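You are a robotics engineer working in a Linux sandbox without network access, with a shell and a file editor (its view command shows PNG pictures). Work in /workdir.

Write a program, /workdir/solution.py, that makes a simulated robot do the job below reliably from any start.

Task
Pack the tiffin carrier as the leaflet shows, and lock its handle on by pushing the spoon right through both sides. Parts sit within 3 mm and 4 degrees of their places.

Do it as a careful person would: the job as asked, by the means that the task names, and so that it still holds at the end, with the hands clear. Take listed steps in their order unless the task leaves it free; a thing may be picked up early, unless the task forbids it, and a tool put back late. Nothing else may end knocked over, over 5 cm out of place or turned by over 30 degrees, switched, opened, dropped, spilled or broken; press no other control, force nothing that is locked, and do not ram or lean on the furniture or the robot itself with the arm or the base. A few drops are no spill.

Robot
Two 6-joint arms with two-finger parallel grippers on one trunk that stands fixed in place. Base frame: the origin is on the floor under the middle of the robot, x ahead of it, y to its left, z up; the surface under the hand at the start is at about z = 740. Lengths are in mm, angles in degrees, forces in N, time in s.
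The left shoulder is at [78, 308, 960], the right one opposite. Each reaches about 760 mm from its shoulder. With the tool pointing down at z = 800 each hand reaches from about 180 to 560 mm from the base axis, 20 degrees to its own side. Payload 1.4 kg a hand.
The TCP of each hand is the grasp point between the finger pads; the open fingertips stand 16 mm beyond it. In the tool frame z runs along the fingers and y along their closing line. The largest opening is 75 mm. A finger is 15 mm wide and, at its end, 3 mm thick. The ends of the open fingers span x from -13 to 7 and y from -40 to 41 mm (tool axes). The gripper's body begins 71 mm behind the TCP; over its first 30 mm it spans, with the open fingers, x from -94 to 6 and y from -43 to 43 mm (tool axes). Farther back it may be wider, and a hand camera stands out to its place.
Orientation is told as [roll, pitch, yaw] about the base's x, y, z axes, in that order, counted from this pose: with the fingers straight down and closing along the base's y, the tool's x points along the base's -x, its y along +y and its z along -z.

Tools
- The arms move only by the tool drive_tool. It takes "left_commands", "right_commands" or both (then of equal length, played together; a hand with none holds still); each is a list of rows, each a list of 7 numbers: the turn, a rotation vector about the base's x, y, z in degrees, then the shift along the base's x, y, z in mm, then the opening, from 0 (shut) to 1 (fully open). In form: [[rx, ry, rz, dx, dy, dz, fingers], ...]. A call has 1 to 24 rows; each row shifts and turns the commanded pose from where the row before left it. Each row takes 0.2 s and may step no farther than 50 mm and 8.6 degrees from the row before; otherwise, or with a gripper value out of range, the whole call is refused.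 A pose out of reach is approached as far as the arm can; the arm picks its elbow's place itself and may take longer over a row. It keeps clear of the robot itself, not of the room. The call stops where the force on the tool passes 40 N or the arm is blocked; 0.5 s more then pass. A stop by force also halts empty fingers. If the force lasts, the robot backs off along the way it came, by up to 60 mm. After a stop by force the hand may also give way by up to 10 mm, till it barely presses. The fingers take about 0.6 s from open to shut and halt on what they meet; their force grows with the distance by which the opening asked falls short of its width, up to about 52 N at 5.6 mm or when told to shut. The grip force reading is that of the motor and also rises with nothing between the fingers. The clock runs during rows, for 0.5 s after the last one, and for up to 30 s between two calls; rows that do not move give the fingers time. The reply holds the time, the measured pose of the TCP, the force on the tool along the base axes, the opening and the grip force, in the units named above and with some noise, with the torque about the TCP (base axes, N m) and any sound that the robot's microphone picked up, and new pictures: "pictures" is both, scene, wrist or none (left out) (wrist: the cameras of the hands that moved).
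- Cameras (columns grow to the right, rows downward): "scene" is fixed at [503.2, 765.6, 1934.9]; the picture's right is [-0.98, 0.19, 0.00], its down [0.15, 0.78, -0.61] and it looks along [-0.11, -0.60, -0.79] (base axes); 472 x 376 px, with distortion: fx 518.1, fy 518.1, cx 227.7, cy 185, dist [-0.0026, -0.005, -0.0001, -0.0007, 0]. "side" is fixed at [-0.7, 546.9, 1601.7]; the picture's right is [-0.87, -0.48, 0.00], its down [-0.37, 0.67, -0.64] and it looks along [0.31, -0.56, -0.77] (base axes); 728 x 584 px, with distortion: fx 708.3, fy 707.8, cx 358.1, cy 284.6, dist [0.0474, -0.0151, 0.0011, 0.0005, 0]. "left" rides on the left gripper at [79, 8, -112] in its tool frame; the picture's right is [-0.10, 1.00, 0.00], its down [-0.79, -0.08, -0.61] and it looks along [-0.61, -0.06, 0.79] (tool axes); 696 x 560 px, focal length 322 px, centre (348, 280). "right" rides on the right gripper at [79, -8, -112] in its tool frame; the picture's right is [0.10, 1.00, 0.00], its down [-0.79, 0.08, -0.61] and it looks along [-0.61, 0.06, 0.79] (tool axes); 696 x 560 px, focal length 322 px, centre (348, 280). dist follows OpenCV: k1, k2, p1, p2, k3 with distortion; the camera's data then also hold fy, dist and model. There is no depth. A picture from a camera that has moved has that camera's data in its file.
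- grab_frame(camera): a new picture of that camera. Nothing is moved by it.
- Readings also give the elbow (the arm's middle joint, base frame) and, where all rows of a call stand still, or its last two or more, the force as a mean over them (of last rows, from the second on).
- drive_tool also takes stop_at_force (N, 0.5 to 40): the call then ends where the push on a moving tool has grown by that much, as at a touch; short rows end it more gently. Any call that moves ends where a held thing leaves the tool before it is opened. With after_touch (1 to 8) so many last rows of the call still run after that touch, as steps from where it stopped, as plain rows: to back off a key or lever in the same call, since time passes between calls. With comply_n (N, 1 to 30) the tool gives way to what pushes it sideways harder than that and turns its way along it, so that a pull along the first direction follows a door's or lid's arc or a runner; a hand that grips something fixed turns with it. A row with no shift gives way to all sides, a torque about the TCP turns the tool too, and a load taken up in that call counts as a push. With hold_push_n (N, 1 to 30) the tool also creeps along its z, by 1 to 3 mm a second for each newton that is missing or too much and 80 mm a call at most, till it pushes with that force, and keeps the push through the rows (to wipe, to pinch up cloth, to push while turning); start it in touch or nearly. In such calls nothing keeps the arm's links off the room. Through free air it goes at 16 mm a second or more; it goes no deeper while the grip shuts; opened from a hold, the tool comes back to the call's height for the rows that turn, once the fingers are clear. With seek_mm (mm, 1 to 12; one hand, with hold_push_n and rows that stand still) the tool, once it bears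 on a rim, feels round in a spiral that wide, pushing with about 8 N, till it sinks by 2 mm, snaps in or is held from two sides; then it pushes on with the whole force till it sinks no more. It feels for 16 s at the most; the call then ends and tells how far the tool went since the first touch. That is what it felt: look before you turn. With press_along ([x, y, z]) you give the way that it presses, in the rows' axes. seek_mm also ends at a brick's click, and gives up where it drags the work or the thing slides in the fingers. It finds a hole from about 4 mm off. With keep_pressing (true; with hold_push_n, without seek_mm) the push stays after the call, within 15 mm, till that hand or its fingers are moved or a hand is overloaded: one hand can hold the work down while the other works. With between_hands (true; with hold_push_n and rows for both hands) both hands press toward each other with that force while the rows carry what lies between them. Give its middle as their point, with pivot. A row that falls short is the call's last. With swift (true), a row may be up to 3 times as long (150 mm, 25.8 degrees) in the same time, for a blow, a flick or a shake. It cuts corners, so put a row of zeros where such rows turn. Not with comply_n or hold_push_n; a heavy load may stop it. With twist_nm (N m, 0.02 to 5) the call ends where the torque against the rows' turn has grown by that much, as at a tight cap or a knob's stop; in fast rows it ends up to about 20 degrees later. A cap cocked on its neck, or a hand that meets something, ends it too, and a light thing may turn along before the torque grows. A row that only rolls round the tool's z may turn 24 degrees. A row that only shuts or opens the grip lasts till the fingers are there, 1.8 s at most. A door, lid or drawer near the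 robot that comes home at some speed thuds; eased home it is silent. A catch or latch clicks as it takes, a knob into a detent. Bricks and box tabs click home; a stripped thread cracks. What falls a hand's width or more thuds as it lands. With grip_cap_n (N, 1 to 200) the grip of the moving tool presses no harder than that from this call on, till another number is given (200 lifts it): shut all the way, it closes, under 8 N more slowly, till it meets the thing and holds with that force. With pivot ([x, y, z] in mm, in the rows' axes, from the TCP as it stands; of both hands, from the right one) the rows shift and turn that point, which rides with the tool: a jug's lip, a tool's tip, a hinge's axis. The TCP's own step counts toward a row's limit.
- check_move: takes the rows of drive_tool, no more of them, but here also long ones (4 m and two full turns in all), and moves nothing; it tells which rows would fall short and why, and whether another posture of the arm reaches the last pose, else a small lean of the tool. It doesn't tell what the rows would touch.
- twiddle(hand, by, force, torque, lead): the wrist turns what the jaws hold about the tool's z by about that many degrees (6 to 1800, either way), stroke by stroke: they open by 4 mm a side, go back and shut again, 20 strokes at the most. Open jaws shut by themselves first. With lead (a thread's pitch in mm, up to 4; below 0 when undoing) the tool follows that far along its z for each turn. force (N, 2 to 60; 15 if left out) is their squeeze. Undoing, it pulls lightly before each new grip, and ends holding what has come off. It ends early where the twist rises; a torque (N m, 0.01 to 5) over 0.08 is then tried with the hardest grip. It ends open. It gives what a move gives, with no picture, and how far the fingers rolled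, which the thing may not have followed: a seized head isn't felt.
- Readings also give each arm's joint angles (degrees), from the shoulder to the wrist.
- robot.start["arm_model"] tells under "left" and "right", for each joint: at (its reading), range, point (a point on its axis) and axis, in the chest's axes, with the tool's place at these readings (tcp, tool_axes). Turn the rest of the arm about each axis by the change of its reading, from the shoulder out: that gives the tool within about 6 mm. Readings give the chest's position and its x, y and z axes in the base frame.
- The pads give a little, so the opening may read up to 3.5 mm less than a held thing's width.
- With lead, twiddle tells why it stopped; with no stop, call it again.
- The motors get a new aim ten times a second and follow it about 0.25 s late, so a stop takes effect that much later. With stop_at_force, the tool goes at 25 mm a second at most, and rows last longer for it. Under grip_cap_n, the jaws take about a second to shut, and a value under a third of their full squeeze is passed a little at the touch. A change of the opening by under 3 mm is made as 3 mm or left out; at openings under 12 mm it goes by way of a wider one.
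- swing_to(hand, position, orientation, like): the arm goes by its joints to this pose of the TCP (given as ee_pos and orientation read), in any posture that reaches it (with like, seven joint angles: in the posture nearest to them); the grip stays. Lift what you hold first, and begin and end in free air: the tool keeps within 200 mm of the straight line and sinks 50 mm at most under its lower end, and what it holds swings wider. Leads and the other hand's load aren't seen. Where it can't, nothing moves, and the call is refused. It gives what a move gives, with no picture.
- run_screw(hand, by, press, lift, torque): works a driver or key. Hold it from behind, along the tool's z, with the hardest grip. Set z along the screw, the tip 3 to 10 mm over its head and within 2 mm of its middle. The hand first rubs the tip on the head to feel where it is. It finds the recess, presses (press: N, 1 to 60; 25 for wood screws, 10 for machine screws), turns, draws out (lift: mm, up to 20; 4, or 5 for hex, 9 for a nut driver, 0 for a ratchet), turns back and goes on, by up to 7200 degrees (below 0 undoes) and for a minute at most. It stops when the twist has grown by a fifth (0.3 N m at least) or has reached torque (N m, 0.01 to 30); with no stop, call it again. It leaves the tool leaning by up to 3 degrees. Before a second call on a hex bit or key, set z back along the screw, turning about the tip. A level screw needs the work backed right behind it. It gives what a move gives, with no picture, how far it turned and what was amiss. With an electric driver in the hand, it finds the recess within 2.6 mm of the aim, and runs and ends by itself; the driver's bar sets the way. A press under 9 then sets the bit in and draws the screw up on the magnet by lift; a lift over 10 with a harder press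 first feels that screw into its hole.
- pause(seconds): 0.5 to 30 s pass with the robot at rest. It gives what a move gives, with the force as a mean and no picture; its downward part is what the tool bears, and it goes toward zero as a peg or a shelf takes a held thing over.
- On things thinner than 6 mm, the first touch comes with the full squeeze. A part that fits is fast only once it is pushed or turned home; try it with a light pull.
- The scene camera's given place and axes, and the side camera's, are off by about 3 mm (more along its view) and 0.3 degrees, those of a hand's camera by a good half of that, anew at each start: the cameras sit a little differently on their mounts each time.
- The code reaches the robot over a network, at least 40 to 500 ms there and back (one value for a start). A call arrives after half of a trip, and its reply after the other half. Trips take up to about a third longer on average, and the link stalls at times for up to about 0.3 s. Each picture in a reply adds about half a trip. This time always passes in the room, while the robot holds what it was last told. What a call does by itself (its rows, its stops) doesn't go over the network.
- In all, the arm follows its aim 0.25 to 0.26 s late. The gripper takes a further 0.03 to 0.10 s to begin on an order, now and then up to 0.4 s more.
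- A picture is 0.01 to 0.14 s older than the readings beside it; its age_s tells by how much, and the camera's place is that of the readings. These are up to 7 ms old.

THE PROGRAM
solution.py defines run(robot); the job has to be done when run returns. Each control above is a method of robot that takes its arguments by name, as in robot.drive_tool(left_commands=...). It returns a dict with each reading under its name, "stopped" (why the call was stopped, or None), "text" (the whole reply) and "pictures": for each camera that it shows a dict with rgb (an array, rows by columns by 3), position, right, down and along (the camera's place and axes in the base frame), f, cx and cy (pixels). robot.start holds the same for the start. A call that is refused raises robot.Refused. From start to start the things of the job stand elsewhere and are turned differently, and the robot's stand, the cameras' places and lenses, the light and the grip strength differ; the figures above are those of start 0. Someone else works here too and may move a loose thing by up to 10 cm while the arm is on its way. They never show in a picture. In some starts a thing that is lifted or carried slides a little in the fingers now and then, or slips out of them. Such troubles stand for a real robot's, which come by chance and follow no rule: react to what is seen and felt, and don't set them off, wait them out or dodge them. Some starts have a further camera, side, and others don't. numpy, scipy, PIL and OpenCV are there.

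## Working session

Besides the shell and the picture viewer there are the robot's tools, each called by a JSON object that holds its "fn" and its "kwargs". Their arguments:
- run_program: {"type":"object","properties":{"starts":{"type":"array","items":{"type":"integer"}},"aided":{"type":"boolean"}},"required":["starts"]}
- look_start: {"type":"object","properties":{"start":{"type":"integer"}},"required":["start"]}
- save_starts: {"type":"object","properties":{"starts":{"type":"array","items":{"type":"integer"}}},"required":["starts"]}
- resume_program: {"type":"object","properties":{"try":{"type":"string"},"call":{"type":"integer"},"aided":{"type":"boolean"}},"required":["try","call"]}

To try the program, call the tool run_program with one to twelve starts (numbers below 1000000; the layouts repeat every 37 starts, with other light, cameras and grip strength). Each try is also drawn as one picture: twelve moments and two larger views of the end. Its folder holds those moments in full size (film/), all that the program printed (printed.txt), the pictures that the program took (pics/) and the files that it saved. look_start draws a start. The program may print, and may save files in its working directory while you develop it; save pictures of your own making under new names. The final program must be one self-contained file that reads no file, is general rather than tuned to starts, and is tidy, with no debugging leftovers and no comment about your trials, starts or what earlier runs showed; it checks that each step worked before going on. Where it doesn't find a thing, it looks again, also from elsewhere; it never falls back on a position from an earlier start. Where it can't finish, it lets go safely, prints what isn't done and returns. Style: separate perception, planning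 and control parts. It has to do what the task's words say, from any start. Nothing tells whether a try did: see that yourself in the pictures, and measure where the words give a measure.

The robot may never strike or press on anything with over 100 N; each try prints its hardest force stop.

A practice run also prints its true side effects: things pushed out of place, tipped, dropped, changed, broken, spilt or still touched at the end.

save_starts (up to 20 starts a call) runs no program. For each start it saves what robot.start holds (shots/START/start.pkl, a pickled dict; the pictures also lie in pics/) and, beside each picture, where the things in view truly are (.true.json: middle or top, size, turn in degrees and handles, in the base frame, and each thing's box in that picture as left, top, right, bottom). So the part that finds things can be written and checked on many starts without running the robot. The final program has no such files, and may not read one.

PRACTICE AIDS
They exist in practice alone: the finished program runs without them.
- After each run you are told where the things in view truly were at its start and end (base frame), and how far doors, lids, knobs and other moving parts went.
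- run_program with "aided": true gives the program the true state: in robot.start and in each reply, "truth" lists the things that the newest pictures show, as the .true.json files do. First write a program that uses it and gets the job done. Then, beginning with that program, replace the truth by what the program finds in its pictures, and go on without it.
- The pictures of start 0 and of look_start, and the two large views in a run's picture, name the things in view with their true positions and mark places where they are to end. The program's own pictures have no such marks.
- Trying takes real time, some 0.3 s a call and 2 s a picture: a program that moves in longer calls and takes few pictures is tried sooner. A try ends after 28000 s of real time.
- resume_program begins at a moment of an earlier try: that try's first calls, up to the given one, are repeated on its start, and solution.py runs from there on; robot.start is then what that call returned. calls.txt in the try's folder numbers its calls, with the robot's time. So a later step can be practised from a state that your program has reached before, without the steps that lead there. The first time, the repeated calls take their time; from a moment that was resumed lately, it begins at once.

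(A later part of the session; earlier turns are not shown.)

View /workdir/v/a.png

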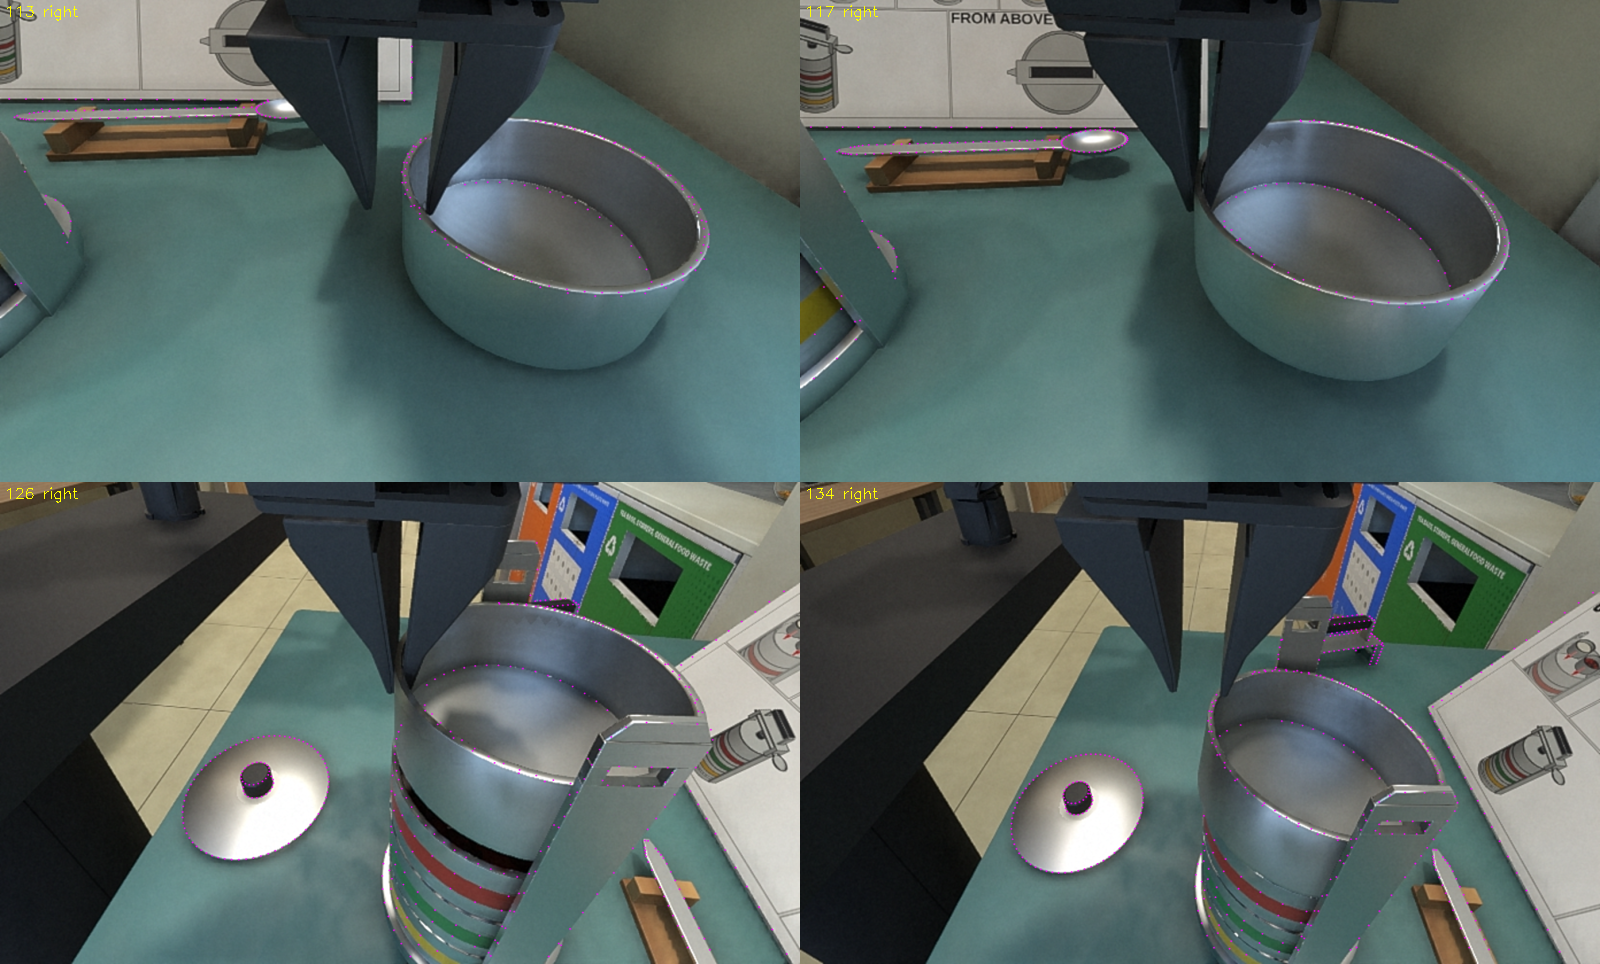

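```bash
cd /workdir && wc -l src/*.py dev/*.py && cat src/10_geometry.py src/20_shapes.py
```

```text
   250 src/10_geometry.py
   163 src/20_shapes.py
   192 src/30_estimate.py
   411 src/40_vision.py
   315 src/50_planning.py
    92 src/60_hand.py
   174 src/70_job.py
    75 dev/base0.py
     8 dev/build.py
    66 dev/cal0.py
    29 dev/cal1.py
    26 dev/col0.py
    53 dev/common.py
    16 dev/crop.py
    30 dev/det0.py
    20 dev/det1.py
    26 dev/det2.py
     8 dev/ed.py
    22 dev/fric.py
    84 dev/hooks.py
    10 dev/lay.py
    20 dev/leaf.py
    19 dev/lib.py
    17 dev/met0.py
    43 dev/met1.py
    10 dev/met2.py
    14 dev/met3.py
    16 dev/met4.py
    20 dev/met5.py
    17 dev/met6.py
    47 dev/mock.py
     9 dev/moves.py
    15 dev/ortho.py
    26 dev/plan0.py
    16 dev/plan1.py
    23 dev/rep.py
    13 dev/show.py
     3 dev/t.py
    18 dev/tab.py
    16 dev/tile.py
    15 dev/trunk.py
     7 dev/truth.py
    18 dev/view.py
    31 dev/x1.py
     4 dev/x2.py
  2507 total
"""Packs the tiffin carrier and locks its handle on with the spoon.

Perception fits outline models of the parts to the hand cameras' pictures; one
Kalman filter holds the places of the parts and the errors of both arms.
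Planning searches for grasps and paths that are in reach and clear of the room.
Control drives the soft arms along them and checks each step by sight.

Lengths are in mm and angles in degrees. Poses are 4 x 4 matrices. A twist is
a small turn and shift [rx, ry, rz, dx, dy, dz], with the turn in radians.
"""
import collections
import contextlib
import functools
import itertools
import math

import cv2
import numpy as np
from scipy.linalg import block_diag
from scipy.ndimage import gaussian_filter
from scipy.spatial import ConvexHull, cKDTree
from scipy.spatial.transform import Rotation

# =============================================================================
# Geometry
# =============================================================================

DEG = np.pi / 180
UP = np.array([0.0, 0.0, 1.0])
FINGERS_DOWN = np.diag([-1.0, 1.0, -1.0, 1.0])


def pose(shift=(0, 0, 0), turn=(0, 0, 0)):
    """The pose with this origin and this rotation vector."""
    result = np.eye(4)
    result[:3, :3] = cv2.Rodrigues(np.asarray(turn, float) * DEG)[0]
    result[:3, 3] = shift
    return result


def yawed(angle):
    return pose(turn=(0, 0, angle))


def shifted(place, shift):
    """The pose moved along the base axes."""
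    result = place.copy()
    result[..., :3, 3] += shift
    return result


def inverse(place):
    result = np.eye(4)
    result[:3, :3] = place[:3, :3].T
    result[:3, 3] = -place[:3, 3] @ place[:3, :3]
    return result


def apply(place, points):
    return np.asarray(points, float) @ place[:3, :3].T + place[:3, 3]


def turn_of(matrix):
    return Rotation.from_matrix(matrix[:3, :3]).as_rotvec() / DEG


def yaw_of(place):
    return np.arctan2(place[1, 0], place[0, 0]) / DEG


def tilt_of(place):
    return np.arccos(np.clip(place[2, 2], -1, 1)) / DEG


def unit(vectors):
    return vectors / (np.linalg.norm(vectors, axis=-1, keepdims=True) + 1e-12)


def twisted(twist):
    return pose(twist[3:], twist[:3] / DEG)


def adjoint(place):
    """Takes a twist in the pose's own axes to the same twist in its parent's."""
    result = np.zeros((6, 6))
    result[:3, :3] = result[3:, 3:] = place[:3, :3]
    x, y, z = place[:3, 3]
    result[3:, :3] = np.array([[0, -z, y], [z, 0, -x], [-y, x, 0]]) @ place[:3, :3]
    return result


def spread(tilt, yaw, level, height):
    """Standard deviations of a twist."""
    return np.array([tilt * DEG, tilt * DEG, yaw * DEG, level, level, height])


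def between(start, end, step, turn_step=5.0):
    """Evenly spaced poses on the straight way from start to end, without start."""
    shift = end[:3, 3] - start[:3, 3]
    turn = turn_of(end[:3, :3] @ start[:3, :3].T)
    count = int(max(np.linalg.norm(shift) / step, np.linalg.norm(turn) / turn_step)) + 1
    shares = np.arange(1, count + 1)[:, None] / count
    result = np.tile(np.eye(4), (count, 1, 1))
    result[:, :3, :3] = Rotation.from_rotvec(shares * turn * DEG).as_matrix() @ start[:3, :3]
    result[:, :3, 3] = start[:3, 3] + shares * shift
    return result


class Hull:
    """A convex solid."""

    def __init__(self, corners):
        self.corners = np.array(corners, float)
        self.planes = np.unique(ConvexHull(self.corners).equations.round(5), axis=0)

    def distance(self, points):
        return (points @ self.planes[:, :3].T + self.planes[:, 3]).max(axis=-1)

    def hides(self, eye, points, margin):
        """Whether the solid, grown by margin, lies between the eye and each point."""
        at_eye = self.planes[:, :3] @ eye + self.planes[:, 3] - margin
        rate = (points - eye) @ self.planes[:, :3].T + 1e-9
        share = -at_eye / rate
        enters = np.where(rate < 0, share, 0).max(axis=1)
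        leaves = np.where(rate > 0, share, 1).min(axis=1)
        return np.maximum(enters, 0) < np.minimum(leaves, 1)


class Box(Hull):
    def __init__(self, xs, ys, zs):
        super().__init__(list(itertools.product(xs, ys, zs)))
        self.middle = self.corners.mean(axis=0)
        self.half = np.ptp(self.corners, axis=0) / 2

    def distance(self, points):
        out = np.abs(points - self.middle) - self.half
        return np.linalg.norm(np.maximum(out, 0), axis=-1) + np.minimum(out.max(axis=-1), 0)


class Tube:
    """A round wall about the z axis, or a full cylinder where inner is 0."""

    def __init__(self, inner, outer, bottom, top):
        self.inner, self.outer = inner or -outer, outer
        self.bottom, self.top = bottom, top
        self.corners = np.array(list(itertools.product(*[(-outer, outer)] * 2, (bottom, top))))

    def distance(self, points):
        radius, z = np.hypot(points[..., 0], points[..., 1]), points[..., 2]
        across = np.maximum(self.inner - radius, radius - self.outer)
        along = np.maximum(self.bottom - z, z - self.top)
        return (np.hypot(np.maximum(across, 0), np.maximum(along, 0))
                + np.minimum(np.maximum(across, along), 0))

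    def hides(self, eye, points, margin):
        ray = points - eye + 1e-9
        levels = np.array([[self.bottom - margin], [self.top + margin]])
        first, last = np.sort(np.clip((levels - eye[2]) / ray[:, 2], 0, 1), axis=0)
        nearest = np.clip(-(ray[:, :2] @ eye[:2]) / (ray[:, :2] ** 2).sum(axis=1), first, last)
        radii = [np.linalg.norm(eye[:2] + s[:, None] * ray[:, :2], axis=1)
                 for s in (first, last, nearest)]
        return ((first < last) & (radii[2] < self.outer + margin)
                & (np.maximum(radii[0], radii[1]) > self.inner - margin))


class Balls:
    def __init__(self, middles, radius):
        self.tree, self.radius = cKDTree(middles), radius
        self.corners = np.vstack([middles - radius, middles + radius])

    def distance(self, points):
        return self.tree.query(points)[0] - self.radius


class Chain:
    """The kinematics of one arm: a swivel, three parallel joints, and a wrist of two."""

    JOINTS = [0, 1, 3, 4, 5, 6]
    LINK_MASSES = np.array([1.4, 1.0, 0.45, 0.4, 0.7])
    BALL_RADIUS = 42.0

    def __init__(self, model, chest):
        self.points = np.array(model["point"])[self.JOINTS] + chest
        self.axes = unit(np.array(model["axis"])[self.JOINTS])
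        self.limits = np.array(model["range"])[self.JOINTS]
        self.zero = np.array(model["at"])[self.JOINTS]
        self.tool = pose(np.array(model["tcp"]) + chest, turn_of(np.array(model["tool_axes"]).T))
        # Restate the model in the square posture: upper arm up, forearm ahead, tool down.
        square = np.array([0.0, 0.0, 90.0, 90.0, 90.0, 0.0])
        self.tool, self.points, self.axes = self.forward(square)
        self.zero = square
        self.wrist = np.r_[self.points[5, :2], self.points[4, 2]]
        self.senses = np.sign(self.axes.sum(axis=1))
        # In the arm's plane, a link is the complex number: height + i * reach.
        self.links = np.diff(np.vstack([self.points[:4], self.wrist]), axis=0) @ [1j, 0, 1]

    def forward(self, joints):
        """The tool's pose, and a point on each joint's axis with its direction."""
        moved, points, axes = np.eye(4), [], []
        for point, axis, angle in zip(self.points, self.axes, joints - self.zero):
            points.append(apply(moved, point))
            axes.append(moved[:3, :3] @ axis)
            turn = pose(turn=axis * angle)
            turn[:3, 3] = point - turn[:3, :3] @ point
            moved = moved @ turn
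        return moved @ self.tool, np.array(points), np.array(axes)

    def weight_torques(self, joints, load=0.0, load_at=(0, 0, 0)):
        """The torques (N m) that the arm's weight and a load (kg) put on the joints."""
        tool, points, axes = self.forward(joints)
        middles = np.array([points[1:3].mean(axis=0), points[2:4].mean(axis=0), points[4],
                            points[5], points[5] + 40 * tool[:3, 2], apply(tool, load_at)])
        weights = -9.81e-3 * np.r_[self.LINK_MASSES, load][:, None] * UP
        return np.array([axes[j] @ np.cross(middles - points[j], weights)[max(j - 1, 0):].sum(0)
                         for j in range(6)])

    def solve(self, tools, errors=0.0):
        """Joint angles for a stack of tool poses, and how far each posture is from a limit."""
        turns = tools[:, :3, :3]
        wrist = tools[:, :3, 3] + turns @ apply(inverse(self.tool), self.wrist) - self.points[0]
        swivel = np.arctan2(wrist[:, 1], wrist[:, 0])
        ahead = np.c_[np.cos(swivel), np.sin(swivel), 0 * swivel]
        aside = np.cross(UP, ahead)
        fingers = turns[:, :, 2]
        lean = np.arcsin(np.clip((fingers * aside).sum(axis=1), -1, 1))
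        pitch = np.arctan2((fingers * ahead).sum(axis=1), -fingers[:, 2])
        roll = np.arctan2((turns[:, :, 0] * aside).sum(axis=1),
                          (turns[:, :, 1] * aside).sum(axis=1))
        shoulder, upper, fore, hand = self.links
        span = (wrist[:, 2] + 1j * np.hypot(wrist[:, 0], wrist[:, 1])
                - shoulder - hand * np.exp(-1j * pitch))
        cosine = (abs(span) ** 2 - abs(upper) ** 2 - abs(fore) ** 2) / (2 * abs(upper * fore))
        bend = np.arccos(np.clip(cosine, -1, 1))
        second = np.angle(span / (abs(upper) + abs(fore) * np.exp(1j * bend)) / upper)
        third = bend - np.angle(fore / upper)
        angles = np.c_[swivel, second, third, -pitch - second - third, lean, -roll] / DEG
        joints = self.zero + angles * self.senses
        least, greatest = self.limits.T + errors
        room = np.minimum(joints - least, greatest - joints).min(axis=1)
        return joints, np.minimum(room, (abs(upper) + abs(fore) - abs(span) - 2) / 3)

    def balls(self, joints):
        """For a stack of joint angles, the middles of balls that cover forearm and wrist."""
        angles = (joints - self.zero) * self.senses * DEG
        turns = np.exp(1j * np.cumsum(angles[:, 1:4], axis=1))
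        elbow, bend, wrist = (self.links[0] + np.cumsum(self.links[1:] * turns, axis=1)).T
        flat = np.array([*np.linspace(elbow, bend, 6), wrist, wrist + 68j * turns[:, 2]]).T
        return self.points[0] + np.stack([flat.imag * np.cos(angles[:, :1]),
                                          flat.imag * np.sin(angles[:, :1]), flat.real], axis=-1)


# =============================================================================
# The shapes of the parts and of the gripper
# =============================================================================

TABLE_TOP = 740.0


def ring(radius, z, ridge=0.0, count=48):
    """Outline samples: rows of a point, its tangent, and the width of a bright ridge or 0."""
    angles = np.linspace(0, 2 * np.pi, count, endpoint=False)
    cos, sin, ones = np.cos(angles), np.sin(angles), np.ones(count)
    return np.c_[radius * cos, radius * sin, z * ones, -sin, cos, 0 * ones, ridge * ones]


def lines(corners, spacing=5.0, closed=False):
    """Outline samples along the straight lines through these corners."""
    corners = np.array(list(corners) + list(corners[:1]) * closed, float)
    samples = []
    for start, end in zip(corners[:-1], corners[1:]):
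        count = max(2, round(np.linalg.norm(end - start) / spacing))
        samples += [np.r_[start + (end - start) * (k + 0.5) / count, unit(end - start), 0]
                    for k in range(count)]
    return np.array(samples)


def mirrored(samples, axis):
    signs = np.ones(7)
    signs[[axis, axis + 3]] = -1
    return np.vstack([samples, samples * signs])


def both_ends(xs, ys, zs):
    return [Box(xs, ys, zs), Box(-np.array(xs), ys, zs)]


def disc(inner, outer, z):
    return np.vstack([ring(radius, z, count=count)
                      for radius, count in zip(np.linspace(inner, outer, 3), (5, 9, 16))])


class Shape:
    """A kind of thing in its own axes: z up from the middle of its foot, x along its length.

    Its patches are pairs of a colour and the points where that colour shows. Its symmetry
    is the least turn that leaves it the same, or 0 if it is round.
    """

    def __init__(self, outline, solids, patches, radius, symmetry=0):
        self.outline, self.solids = np.vstack(outline), solids
        self.patches = [(colour, points[:, :3]) for colour, points in patches]
        self.radius, self.symmetry = radius, symmetry
        self.points = np.vstack([self.outline[::3, :3], self.outline[::3, :3] * (1, 1, 0)])


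TIN_WALL, TIN_PITCH = 51.7, 39.0
FRAME_FLOOR, SLOT_HEIGHT, FRAME_HEIGHT = 8.0, 194.5, 212.0
REST_HEIGHT = 16.0


def tin(food=None):
    rim, wall = ring(TIN_WALL, 43.1, 2.4, 72), Tube(51, 52.4, 4, 43)
    if not food:
        return Shape([rim, ring(52.9, 43.1), ring(51.2, 4.6)], [wall, Tube(0, 50, 0, 4.5)],
                     [("steel", disc(6, 45, 44.5)), ("no steel", ring(61, 44.5, count=24))], 53)
    return Shape([rim, ring(52.2, 16.4, count=32), ring(52.2, 29, count=32)],
                 [wall, Tube(0, 50, 0, 24)],
                 [(food, disc(6, 45, 44.5)), ("no " + food, ring(61, 44.5, count=24))], 53)


def cup(food):
    return Shape([ring(20.15, 25.3, 2, 32), ring(21.2, 25.3, count=32)],
                 [Tube(19.4, 20.8, 0, 25), Tube(0, 20, 0, 20)],
                 [(food, disc(3, 15, 26.5)), ("no " + food, ring(27, 26.5, count=24))], 21)


LID = Shape([ring(52.9, 6.3, count=72), ring(10, 25, count=20), ring(11, 10.4, count=20)],
            [Tube(0, 52.5, 0, 6), Tube(0, 25, 0, 9), Tube(0, 10.4, 0, 25.2)],
            [("black", disc(1, 6, 26)), ("steel", disc(28, 46, 10)),
             ("no steel", ring(62, 7, count=24))], 53)
UPRIGHT = np.vstack([
    mirrored(lines([(57.8, 12, 12), (57.8, 12, 170)], 14), 1),
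    mirrored(lines([(56, 12, 12), (56, 12, 205)], 14), 1),
    lines([(57.8, -12, 170), (57.8, -12, 206), (57.8, -8, 212),
           (57.8, 8, 212), (57.8, 12, 206), (57.8, 12, 170)], 5),
    lines([(57.8, -7.5, 191), (57.8, -7.5, 198), (57.8, 7.5, 198), (57.8, 7.5, 191)], 4, True)])
FRAME = Shape(
    [ring(56.8, 12), ring(50.3, 7.5), mirrored(UPRIGHT, 0)],
    [Tube(0, 57, 0, 7), Tube(51, 57, 0, 12)] + both_ends((56, 58), (-12, 12), (0, 211)),
    [("steel", disc(6, 48, 12.5)), ("no steel", ring(66, 12.5, count=24))], 57, 180)
HANDLE_END = np.vstack([
    lines([(62, -16, 0), (62, -16, 34), (62, 16, 34), (62, 16, 0)], 5, True),
    lines([(62, -7.5, 10.5), (62, -7.5, 17.5), (62, 7.5, 17.5), (62, 7.5, 10.5)], 3, True),
    mirrored(lines([(52, 16, 0), (52, 16, 31.5)]), 1),
    lines([(45, -7, 34), (45, -7, 66), (45, 7, 66), (45, 7, 34)], 5, True)])
HANDLE = Shape(
    [mirrored(lines([(-62, 16, 34), (62, 16, 34)], 7), 1), mirrored(HANDLE_END, 0),
     mirrored(lines([(-38, 7.5, 68.3), (38, 7.5, 68.3)], 7), 1),
     mirrored(lines([(-38, 7.5, 55.7), (38, 7.5, 55.7)], 7), 1)],
    [Box((-62, 62), (-16, 16), (31.5, 34)), Box((-42, 42), (-7.5, 7.5), (55.7, 68.3))]
    + both_ends((52, 62), (-16, 16), (0, 34)) + both_ends((42, 45), (-7, 7), (32, 66)),
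    [("black", lines([(-38, 0, 69), (38, 0, 69)])),
     ("no black", mirrored(lines([(-38, 22, 69), (38, 22, 69)], 10), 1))], 30, 180)
SPOON = Shape(
    [mirrored(lines([(45, 5.9, 6), (-79, 5.9, 6)]), 1),
     lines([(-79, -5.9, 6), (-91, -2, 5.7), (-91, 2, 5.7), (-79, 5.9, 6)], 2),
     lines(ring(1, 8, count=20)[:, :3] * (22.1, 15.6, 1) + (69, 0, 0), closed=True)],
    [Box((-91, 47), (-5.9, 5.9), (4, 6.3)), Box((53, 85), (-11, 11), (0, 7.5))],
    [("steel", lines([(-80, 0, 7), (45, 0, 7)], 10)),
     ("no steel", mirrored(lines([(-80, 13, 7), (30, 13, 7)], 15), 1)),
     ("steel", disc(3, 10, 8)[:, :3] + (69, 0, 0)),
     ("no steel", ring(28, 8, count=12)[:, :3] + (69, 0, 0))], 0, 360)
REST = Shape(
    [mirrored(lines([(-60, 17.7, 4.3), (60, 17.7, 4.3)], 8), 1),
     mirrored(lines([(45, -18, 20), (45, 18, 20), (55, 18, 20), (55, -18, 20)], 4, True), 0)],
    [Box((-60, 60), (-18, 18), (0, 4))] + both_ends((45, 55), (-18, 18), (0, 20)),
    [("wood", mirrored(lines([(-54, 14, 5), (54, 14, 5)], 9), 1)),
     ("wood", mirrored(mirrored(lines([(50, 9, 20.5), (50, 17, 20.5)], 2), 0), 1))], 0, 180)
LEAFLET = Shape(
    [lines([(-210, 38, 265), (-210, -96, 4.5), (210, -96, 4.5), (210, 38, 265)], 12)],
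    [Hull([(x, y, z) for x in (-210, 210) for y, z in ((-96, 0), (96, 0), (38, 265))])],
    [("steel", lines([(-200, -91, 16), (200, -91, 16)], 20)),
     ("no steel", lines([(-200, -108, 0), (200, -108, 0)], 20)),
     ("steel", mirrored(lines([(200, -91, 16), (200, -70, 58)], 10), 0)),
     ("no steel", mirrored(lines([(222, -96, 0), (222, -86, 20)]), 0))], 0, 360)

SHAPES = {"rice tin": tin("yellow"), "bean tin": tin("red"), "spinach tin": tin("green"),
          "lid": LID, "empty tin": tin(), "frame": FRAME, "pickle cup": cup("red"),
          "curd cup": cup("steel"), "handle": HANDLE, "rest": REST, "spoon": SPOON,
          "leaflet": LEAFLET}

# A finger's cross-sections in the tool's axes: z, least x, greatest x, thickness.
FINGER_SECTIONS = [(16, -5, 6, 2), (0, -20, 6, 5), (-20, -39, 6, 11), (-32, -50, 6, 17),
                   (-43, -65, 6, 23), (-52, -95, 6, 27), (-66, -95, 6, 27)]
HAND_SOLIDS = [Box((-97, 6), (-43, 43), (-90, -66)), Box((-94, -15), (-29, 29), (-106, -90)),
               Box((-73, -15), (-29, 29), (-175, -106))]
CAMERA_SOLIDS = [Box((-16, 75), (-12, 12), (-126, -114)), Box((72, 100), (-21, 21), (-135, -106))]
TRUNK_SOLIDS = [Box((-130, 173), (-435, 435), (790, 869)), Box((-110, -30), (-38, 38), (860, 1900))]
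SHOULDER_SOLIDS = [Tube(0, 46, -60, 0), Tube(0, 64, 0, 90)]


@functools.lru_cache(maxsize=None)
def finger_solids(opening):
    return [Hull([(x, side * (opening / 2 + y), z) for z, least, greatest, thickness in pair
                  for x in (least, greatest) for y in (0, thickness)])
            for side in (-1, 1) for pair in zip(FINGER_SECTIONS[:-1], FINGER_SECTIONS[1:])]


@functools.lru_cache(maxsize=None)
def hand_balls(opening):
    """Rows of a middle and a radius that cover the gripper, with more to spare farther back."""
    sections, balls = np.array(FINGER_SECTIONS[::-1]).T, []
    for z in (16, 10, 3, -5, -14, -23, -32, -42, -52):
        least, greatest, thickness = (np.interp(z, sections[0], row) for row in sections[1:])
        balls += [(x, side * (opening / 2 + y), z, 0) for side in (-1, 1) for y in (0, thickness)
                  for x in np.linspace(least, greatest, 2 + int((greatest - least) / 18))]
    balls += [(x, y, -78, 11) for x in np.linspace(-88, -3, 6) for y in np.linspace(-34, 34, 5)]
    balls += [(-44, 0, z, 28) for z in (-105, -125, -145)] + [(-84, 0, -98, 12)]
    balls += [(x, 0, -120, 10) for x in range(0, 75, 15)] + [(86, y, -120, 17) for y in (-8, 8)]
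    balls = np.array(balls, float)
    balls[:, 3] += 1 + 0.03 * np.linalg.norm(balls[:, :3] - (0, 0, 16), axis=1)
    return balls
```

```bash
cd /workdir && cat src/30_estimate.py && cat src/60_hand.py
```

```text
# =============================================================================
# Perception: the estimate of where the arms and the things are
# =============================================================================


class Belief:
    """A Kalman filter's state: the arms' errors and small corrections to all poses."""

    def __init__(self):
        self.mean, self.covariance, self.bodies = np.zeros(0), np.zeros((0, 0)), []

    def add(self, mean, deviations):
        start = len(self.mean)
        self.mean = np.r_[self.mean, mean]
        self.covariance = block_diag(self.covariance, np.diag(np.square(deviations)))
        return slice(start, len(self.mean))

    def fade(self, part, kept, deviations):
        """Keeps that share of what is known of some entries, and adds new doubt."""
        self.mean[part] *= kept
        self.covariance[part] *= kept
        self.covariance[:, part] *= kept
        self.covariance[part, part] += np.diag(np.square(deviations))

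    def update(self, measure, rounds=3):
        """Takes in a measurement of a pose.

        measure() gives, for the present mean, the misses, their weights, their slopes
        by a twist of the pose, and that twist's slopes by the state.
        """
        before = self.mean
        for _ in range(rounds):
            misses, weights, slopes, jacobian = measure()
            information = slopes.T @ (weights[:, None] * slopes)
            shared = self.covariance @ jacobian.T
            gain = shared @ np.linalg.inv(np.eye(6) + information @ jacobian @ shared)
            misses = misses + slopes @ jacobian @ (self.mean - before)
            self.mean = before + gain @ slopes.T @ (weights * misses)
        covariance = self.covariance - gain @ information @ shared.T
        self.covariance = (covariance + covariance.T) / 2
        for body in self.bodies:
            body.local = body.local @ twisted(self.mean[body.part])
            self.mean[body.part] = 0

    def saved(self):
        return self.mean.copy(), self.covariance.copy(), [body.local for body in self.bodies]

    def restore(self, saved):
        self.mean, self.covariance = saved[0].copy(), saved[1].copy()
        for body, local in zip(self.bodies, saved[2]):
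            body.local = local


class Body:
    """Something with an estimated pose, on its own or riding on a parent."""

    def __init__(self, belief, local, deviations, parent=None):
        self.belief, self.local, self.parent = belief, local, parent
        self.part = belief.add(np.zeros(6), deviations)
        belief.bodies.append(self)

    def locate(self):
        """The pose, and the slopes of its twist (base axes) by the state."""
        place, jacobian = self.parent_located()
        place = place @ self.local @ twisted(self.belief.mean[self.part])
        jacobian[:, self.part] = adjoint(place)
        return place, jacobian

    def parent_located(self):
        if self.parent:
            return self.parent.locate()
        return np.eye(4), np.zeros((6, len(self.belief.mean)))

    @property
    def place(self):
        return self.locate()[0]

    def seen_from(self, other):
        """The pose in the other's axes, and the slopes of its own twist by the state."""
        (place, jacobian), (base, base_jacobian) = self.locate(), other.locate()
        return inverse(base) @ place, adjoint(inverse(place)) @ (jacobian - base_jacobian)

    def attach(self, parent):
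        """Changes the parent and keeps the pose, with all that is known of it."""
        belief, (place, jacobian) = self.belief, self.locate()
        self.parent = parent
        base, base_jacobian = self.parent_located()
        self.local = inverse(base) @ place
        change = np.eye(len(belief.mean))
        change[self.part] = adjoint(inverse(place)) @ (jacobian - base_jacobian)
        belief.covariance = change @ belief.covariance @ change.T

    def doubt(self, deviations, about=None):
        """Allows for a motion of this size, in its own axes or in those of a given pose."""
        motion = adjoint(np.eye(4) if about is None else inverse(self.place) @ about) * deviations
        self.belief.covariance[self.part, self.part] += motion @ motion.T

    def restart(self, local, deviations, parent=None):
        self.parent, self.local = parent, local
        self.belief.fade(self.part, 0, deviations)


class Thing(Body):
    """A thing of the job. It is missing while it does not show where it was last found."""

    def __init__(self, belief, name):
        super().__init__(belief, np.eye(4), np.zeros(6))
        self.name, self.shape, self.found, self.missing = name, SHAPES[name], False, True

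    @property
    def holder(self):
        """The side whose hand holds it, if any."""
        return self.parent.side if isinstance(self.parent, Arm) else None


class Arm:
    """Where a hand truly is: its joints have offsets, bend under load and have play."""

    WANDER = np.array([0.10, 0.10, 0.12, 0.15, 0.12, 0.12])

    def __init__(self, belief, side, start):
        self.belief, self.side = belief, side
        self.chain = Chain(start["arm_model"][side], np.array(start["chest position"]))
        self.offset = belief.add(np.zeros(6), [1.0, 1.5, 2.5, 3.5, 2.5, 4.0])
        self.flex = belief.add([0, 0.05, 0.3, 0.3, 0.1, 0.1], [0, 0.08, 0.15, 0.25, 0.25, 0.3])
        self.play = belief.add([-0.15, -0.04, -0.06, -0.06, -0.05, -0.06], [0.06] * 6)
        self.wander = belief.add(np.zeros(6), self.WANDER)
        self.shoulder = Body(belief, pose(self.chain.points[0]), spread(0.3, 0.1, 10, 10))
        self.load, self.load_at = 0.0, np.zeros(3)
        self.joints = self.command = self.chain.solve(read_pose(start, side)[None])[0][0]
        self.read(start)
        self.mount = inverse(read_pose(start, side)) @ camera_pose(start["pictures"][side])
        self.camera = Body(belief, self.mount, spread(0.2, 0.2, 1.5, 2.0), self)

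    def read(self, reply):
        self.opening = reply[self.side + "_gripper_width"]
        self.stands_at(read_pose(reply, self.side))

    def stands_at(self, reading):
        """Takes in the tool's pose as the motors tell it."""
        before, self.joints = self.joints, self.chain.solve(reading[None])[0][0]
        self.torques = self.chain.weight_torques(self.joints, self.load, self.load_at)
        self.pull = np.tanh((self.command - self.joints) / 0.15)
        travel = np.linalg.norm(self.joints - before)
        kept = np.exp(-travel / 40 - min(travel, 0.5) / 5)
        self.belief.fade(self.wander, kept, self.WANDER * np.sqrt(1 - kept ** 2))

    def joint_errors(self, torques, pull=0.0):
        mean = self.belief.mean
        return (mean[self.offset] + mean[self.flex] * torques + mean[self.play] * pull
                + mean[self.wander])

    @property
    def base(self):
        return self.shoulder.place @ pose(-self.chain.points[0])

    def true_joints(self, tools):
        return self.chain.solve(inverse(self.base) @ tools, self.joint_errors(self.torques))

    def readings_at(self, tools):
        """What the joints read when the tool truly is at these poses."""
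        return np.array([
            joints - self.joint_errors(self.chain.weight_torques(
                joints - self.joint_errors(self.torques), self.load, self.load_at))
            for joints in self.true_joints(tools)[0]])

    def locate(self):
        base, jacobian = self.shoulder.locate()
        base = base @ pose(-self.chain.points[0])
        tool, points, axes = self.chain.forward(
            self.joints + self.joint_errors(self.torques, self.pull))
        twists = adjoint(base) @ np.c_[axes, np.cross(points, axes)].T * DEG
        jacobian[:, self.offset] = jacobian[:, self.wander] = twists
        jacobian[:, self.flex] = twists * self.torques
        jacobian[:, self.play] = twists * self.pull
        return base @ tool, jacobian

    @property
    def place(self):
        return self.locate()[0]


def read_pose(reply, side):
    turn = Rotation.from_euler("xyz", reply[side + "_orientation"], degrees=True)
    return pose(reply[side + "_ee_pos"], turn.as_rotvec() / DEG) @ FINGERS_DOWN


def camera_pose(data):
    axes = np.array([data["right"], data["down"], data["along"]]).T
    return pose(data["position"], turn_of(axes))



# =============================================================================
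# Control: one hand
# =============================================================================


class Hand:
    """Brings one soft arm to true poses, against the friction in its joints."""

    COMPLIANCE = np.array([0.72, 0.72, 0.72, 5.7, 5.7, 5.7])
    FRICTION = np.array([0.28, 0.4, 0.35, 0.55, 0.5, 0.4])
    RATTLE = np.outer(np.r_[np.linspace(1.8, 1, 10) * np.resize([1, -1], 10), 0], [1, 1, -1, 1, 1, 1])
    FULL_OPENING = 75.0

    def __init__(self, robot, scene, side):
        self.robot, self.scene, self.side, self.arm = robot, scene, side, scene.arms[side]
        self.opening = robot.start[side + "_gripper_width"]
        self.bias = np.array([0, 0.1, 0.15, -0.1, 0, 0])

    def sag(self, joints):
        """How far the joints would rest from their commands if they had no friction."""
        arm, torques = self.arm, self.arm.chain.weight_torques
        return self.bias + self.COMPLIANCE * (torques(joints, arm.load, arm.load_at) - torques(joints))

    def friction(self, joints):
        torques = self.arm.chain.weight_torques(joints, self.arm.load, self.arm.load_at)
        return self.FRICTION + 0.05 * abs(torques)

    def drive(self, commands, **options):
        """Plays a list of joint commands."""
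        rows, last = [], self.arm.chain.forward(self.arm.command)[0]
        for before, command in zip([self.arm.command, *commands], commands):
            for joints in np.linspace(before, command, 2 + int(abs(command - before).max() / 8))[1:]:
                for tool in between(last, self.arm.chain.forward(joints)[0], 48, 8.4):
                    rows.append([*turn_of(tool @ inverse(last)), *(tool - last)[:3, 3],
                                 min(self.opening / self.FULL_OPENING, 1)])
                    last = tool
        self.arm.command = commands[-1]
        for part in np.array_split(rows, math.ceil(len(rows) / 24)):
            reply = self.robot.drive_tool(**{self.side + "_commands": part.tolist()}, **options)
            self.arm.read(reply)
            if reply["stopped"] or "out of reach" in reply["text"]:
                self.arm.command = self.arm.joints - self.sag(self.arm.joints)
                raise Trouble(f"the {self.side} arm stopped short")

    def follow(self, tools):
        """Moves through true poses, each joint's command leading by what its friction takes."""
        path = self.arm.readings_at(tools)
        ways = np.tanh(np.diff(path, axis=0, prepend=[self.arm.joints]) / 0.03)
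        commands = [joints - self.sag(joints) + way * self.friction(joints)
                    for joints, way in zip(path, ways)]
        self.drive(commands + commands[-1:])

    def slide(self, goal, step=12.0):
        self.follow(between(self.arm.place, goal, step, 3.0))

    def travel(self, goal):
        """Moves along a route that is clear of everything."""
        balls = [load_balls(thing, inverse(thing.local)) for thing in self.scene.things.values()
                 if thing.holder == self.side]
        balls.append(hand_balls(round(max(self.opening, self.arm.opening))))
        self.follow(Route(Workspace(self.scene, self.side), self.arm.place, goal, np.vstack(balls)).poses())

    def visit(self, tip, heading, tilt):
        """Travels to a place above the table; a thing in the hand stays level."""
        goal = grasp(tip, heading, tilt)
        if self.arm.load:
            across = self.arm.place[:3, 1]
            goal[:3, :3] = (yawed(heading + np.arctan2(*across[:2]) / DEG) @ self.arm.place)[:3, :3]
        self.travel(goal)

    def rattle(self, goal):
        """Makes a small move with a fading rattle of the commands, which frees the joints."""
        joints = self.arm.readings_at(goal[None])[0]
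        self.drive(joints - self.sag(joints) + self.RATTLE * self.friction(joints))
        return self.arm.joints - joints

    def ease(self, goal, point=(0, 0, 0), tolerance=1.0):
        """Brings a point (tool axes) exactly to its goal, in free air."""
        for _ in range(4):
            self.bias = self.bias + 0.7 * np.clip(self.rattle(goal), -1, 1)
            if math.dist(apply(goal, point), apply(self.arm.place, point)) < tolerance:
                break

    def set_fingers(self, opening, **options):
        self.opening = opening
        self.drive([self.arm.command] * 2, **options)

    def picture(self):
        data = self.robot.grab_frame(camera=self.side)["pictures"][self.side]
        return self.scene.picture(self.side, data)
```

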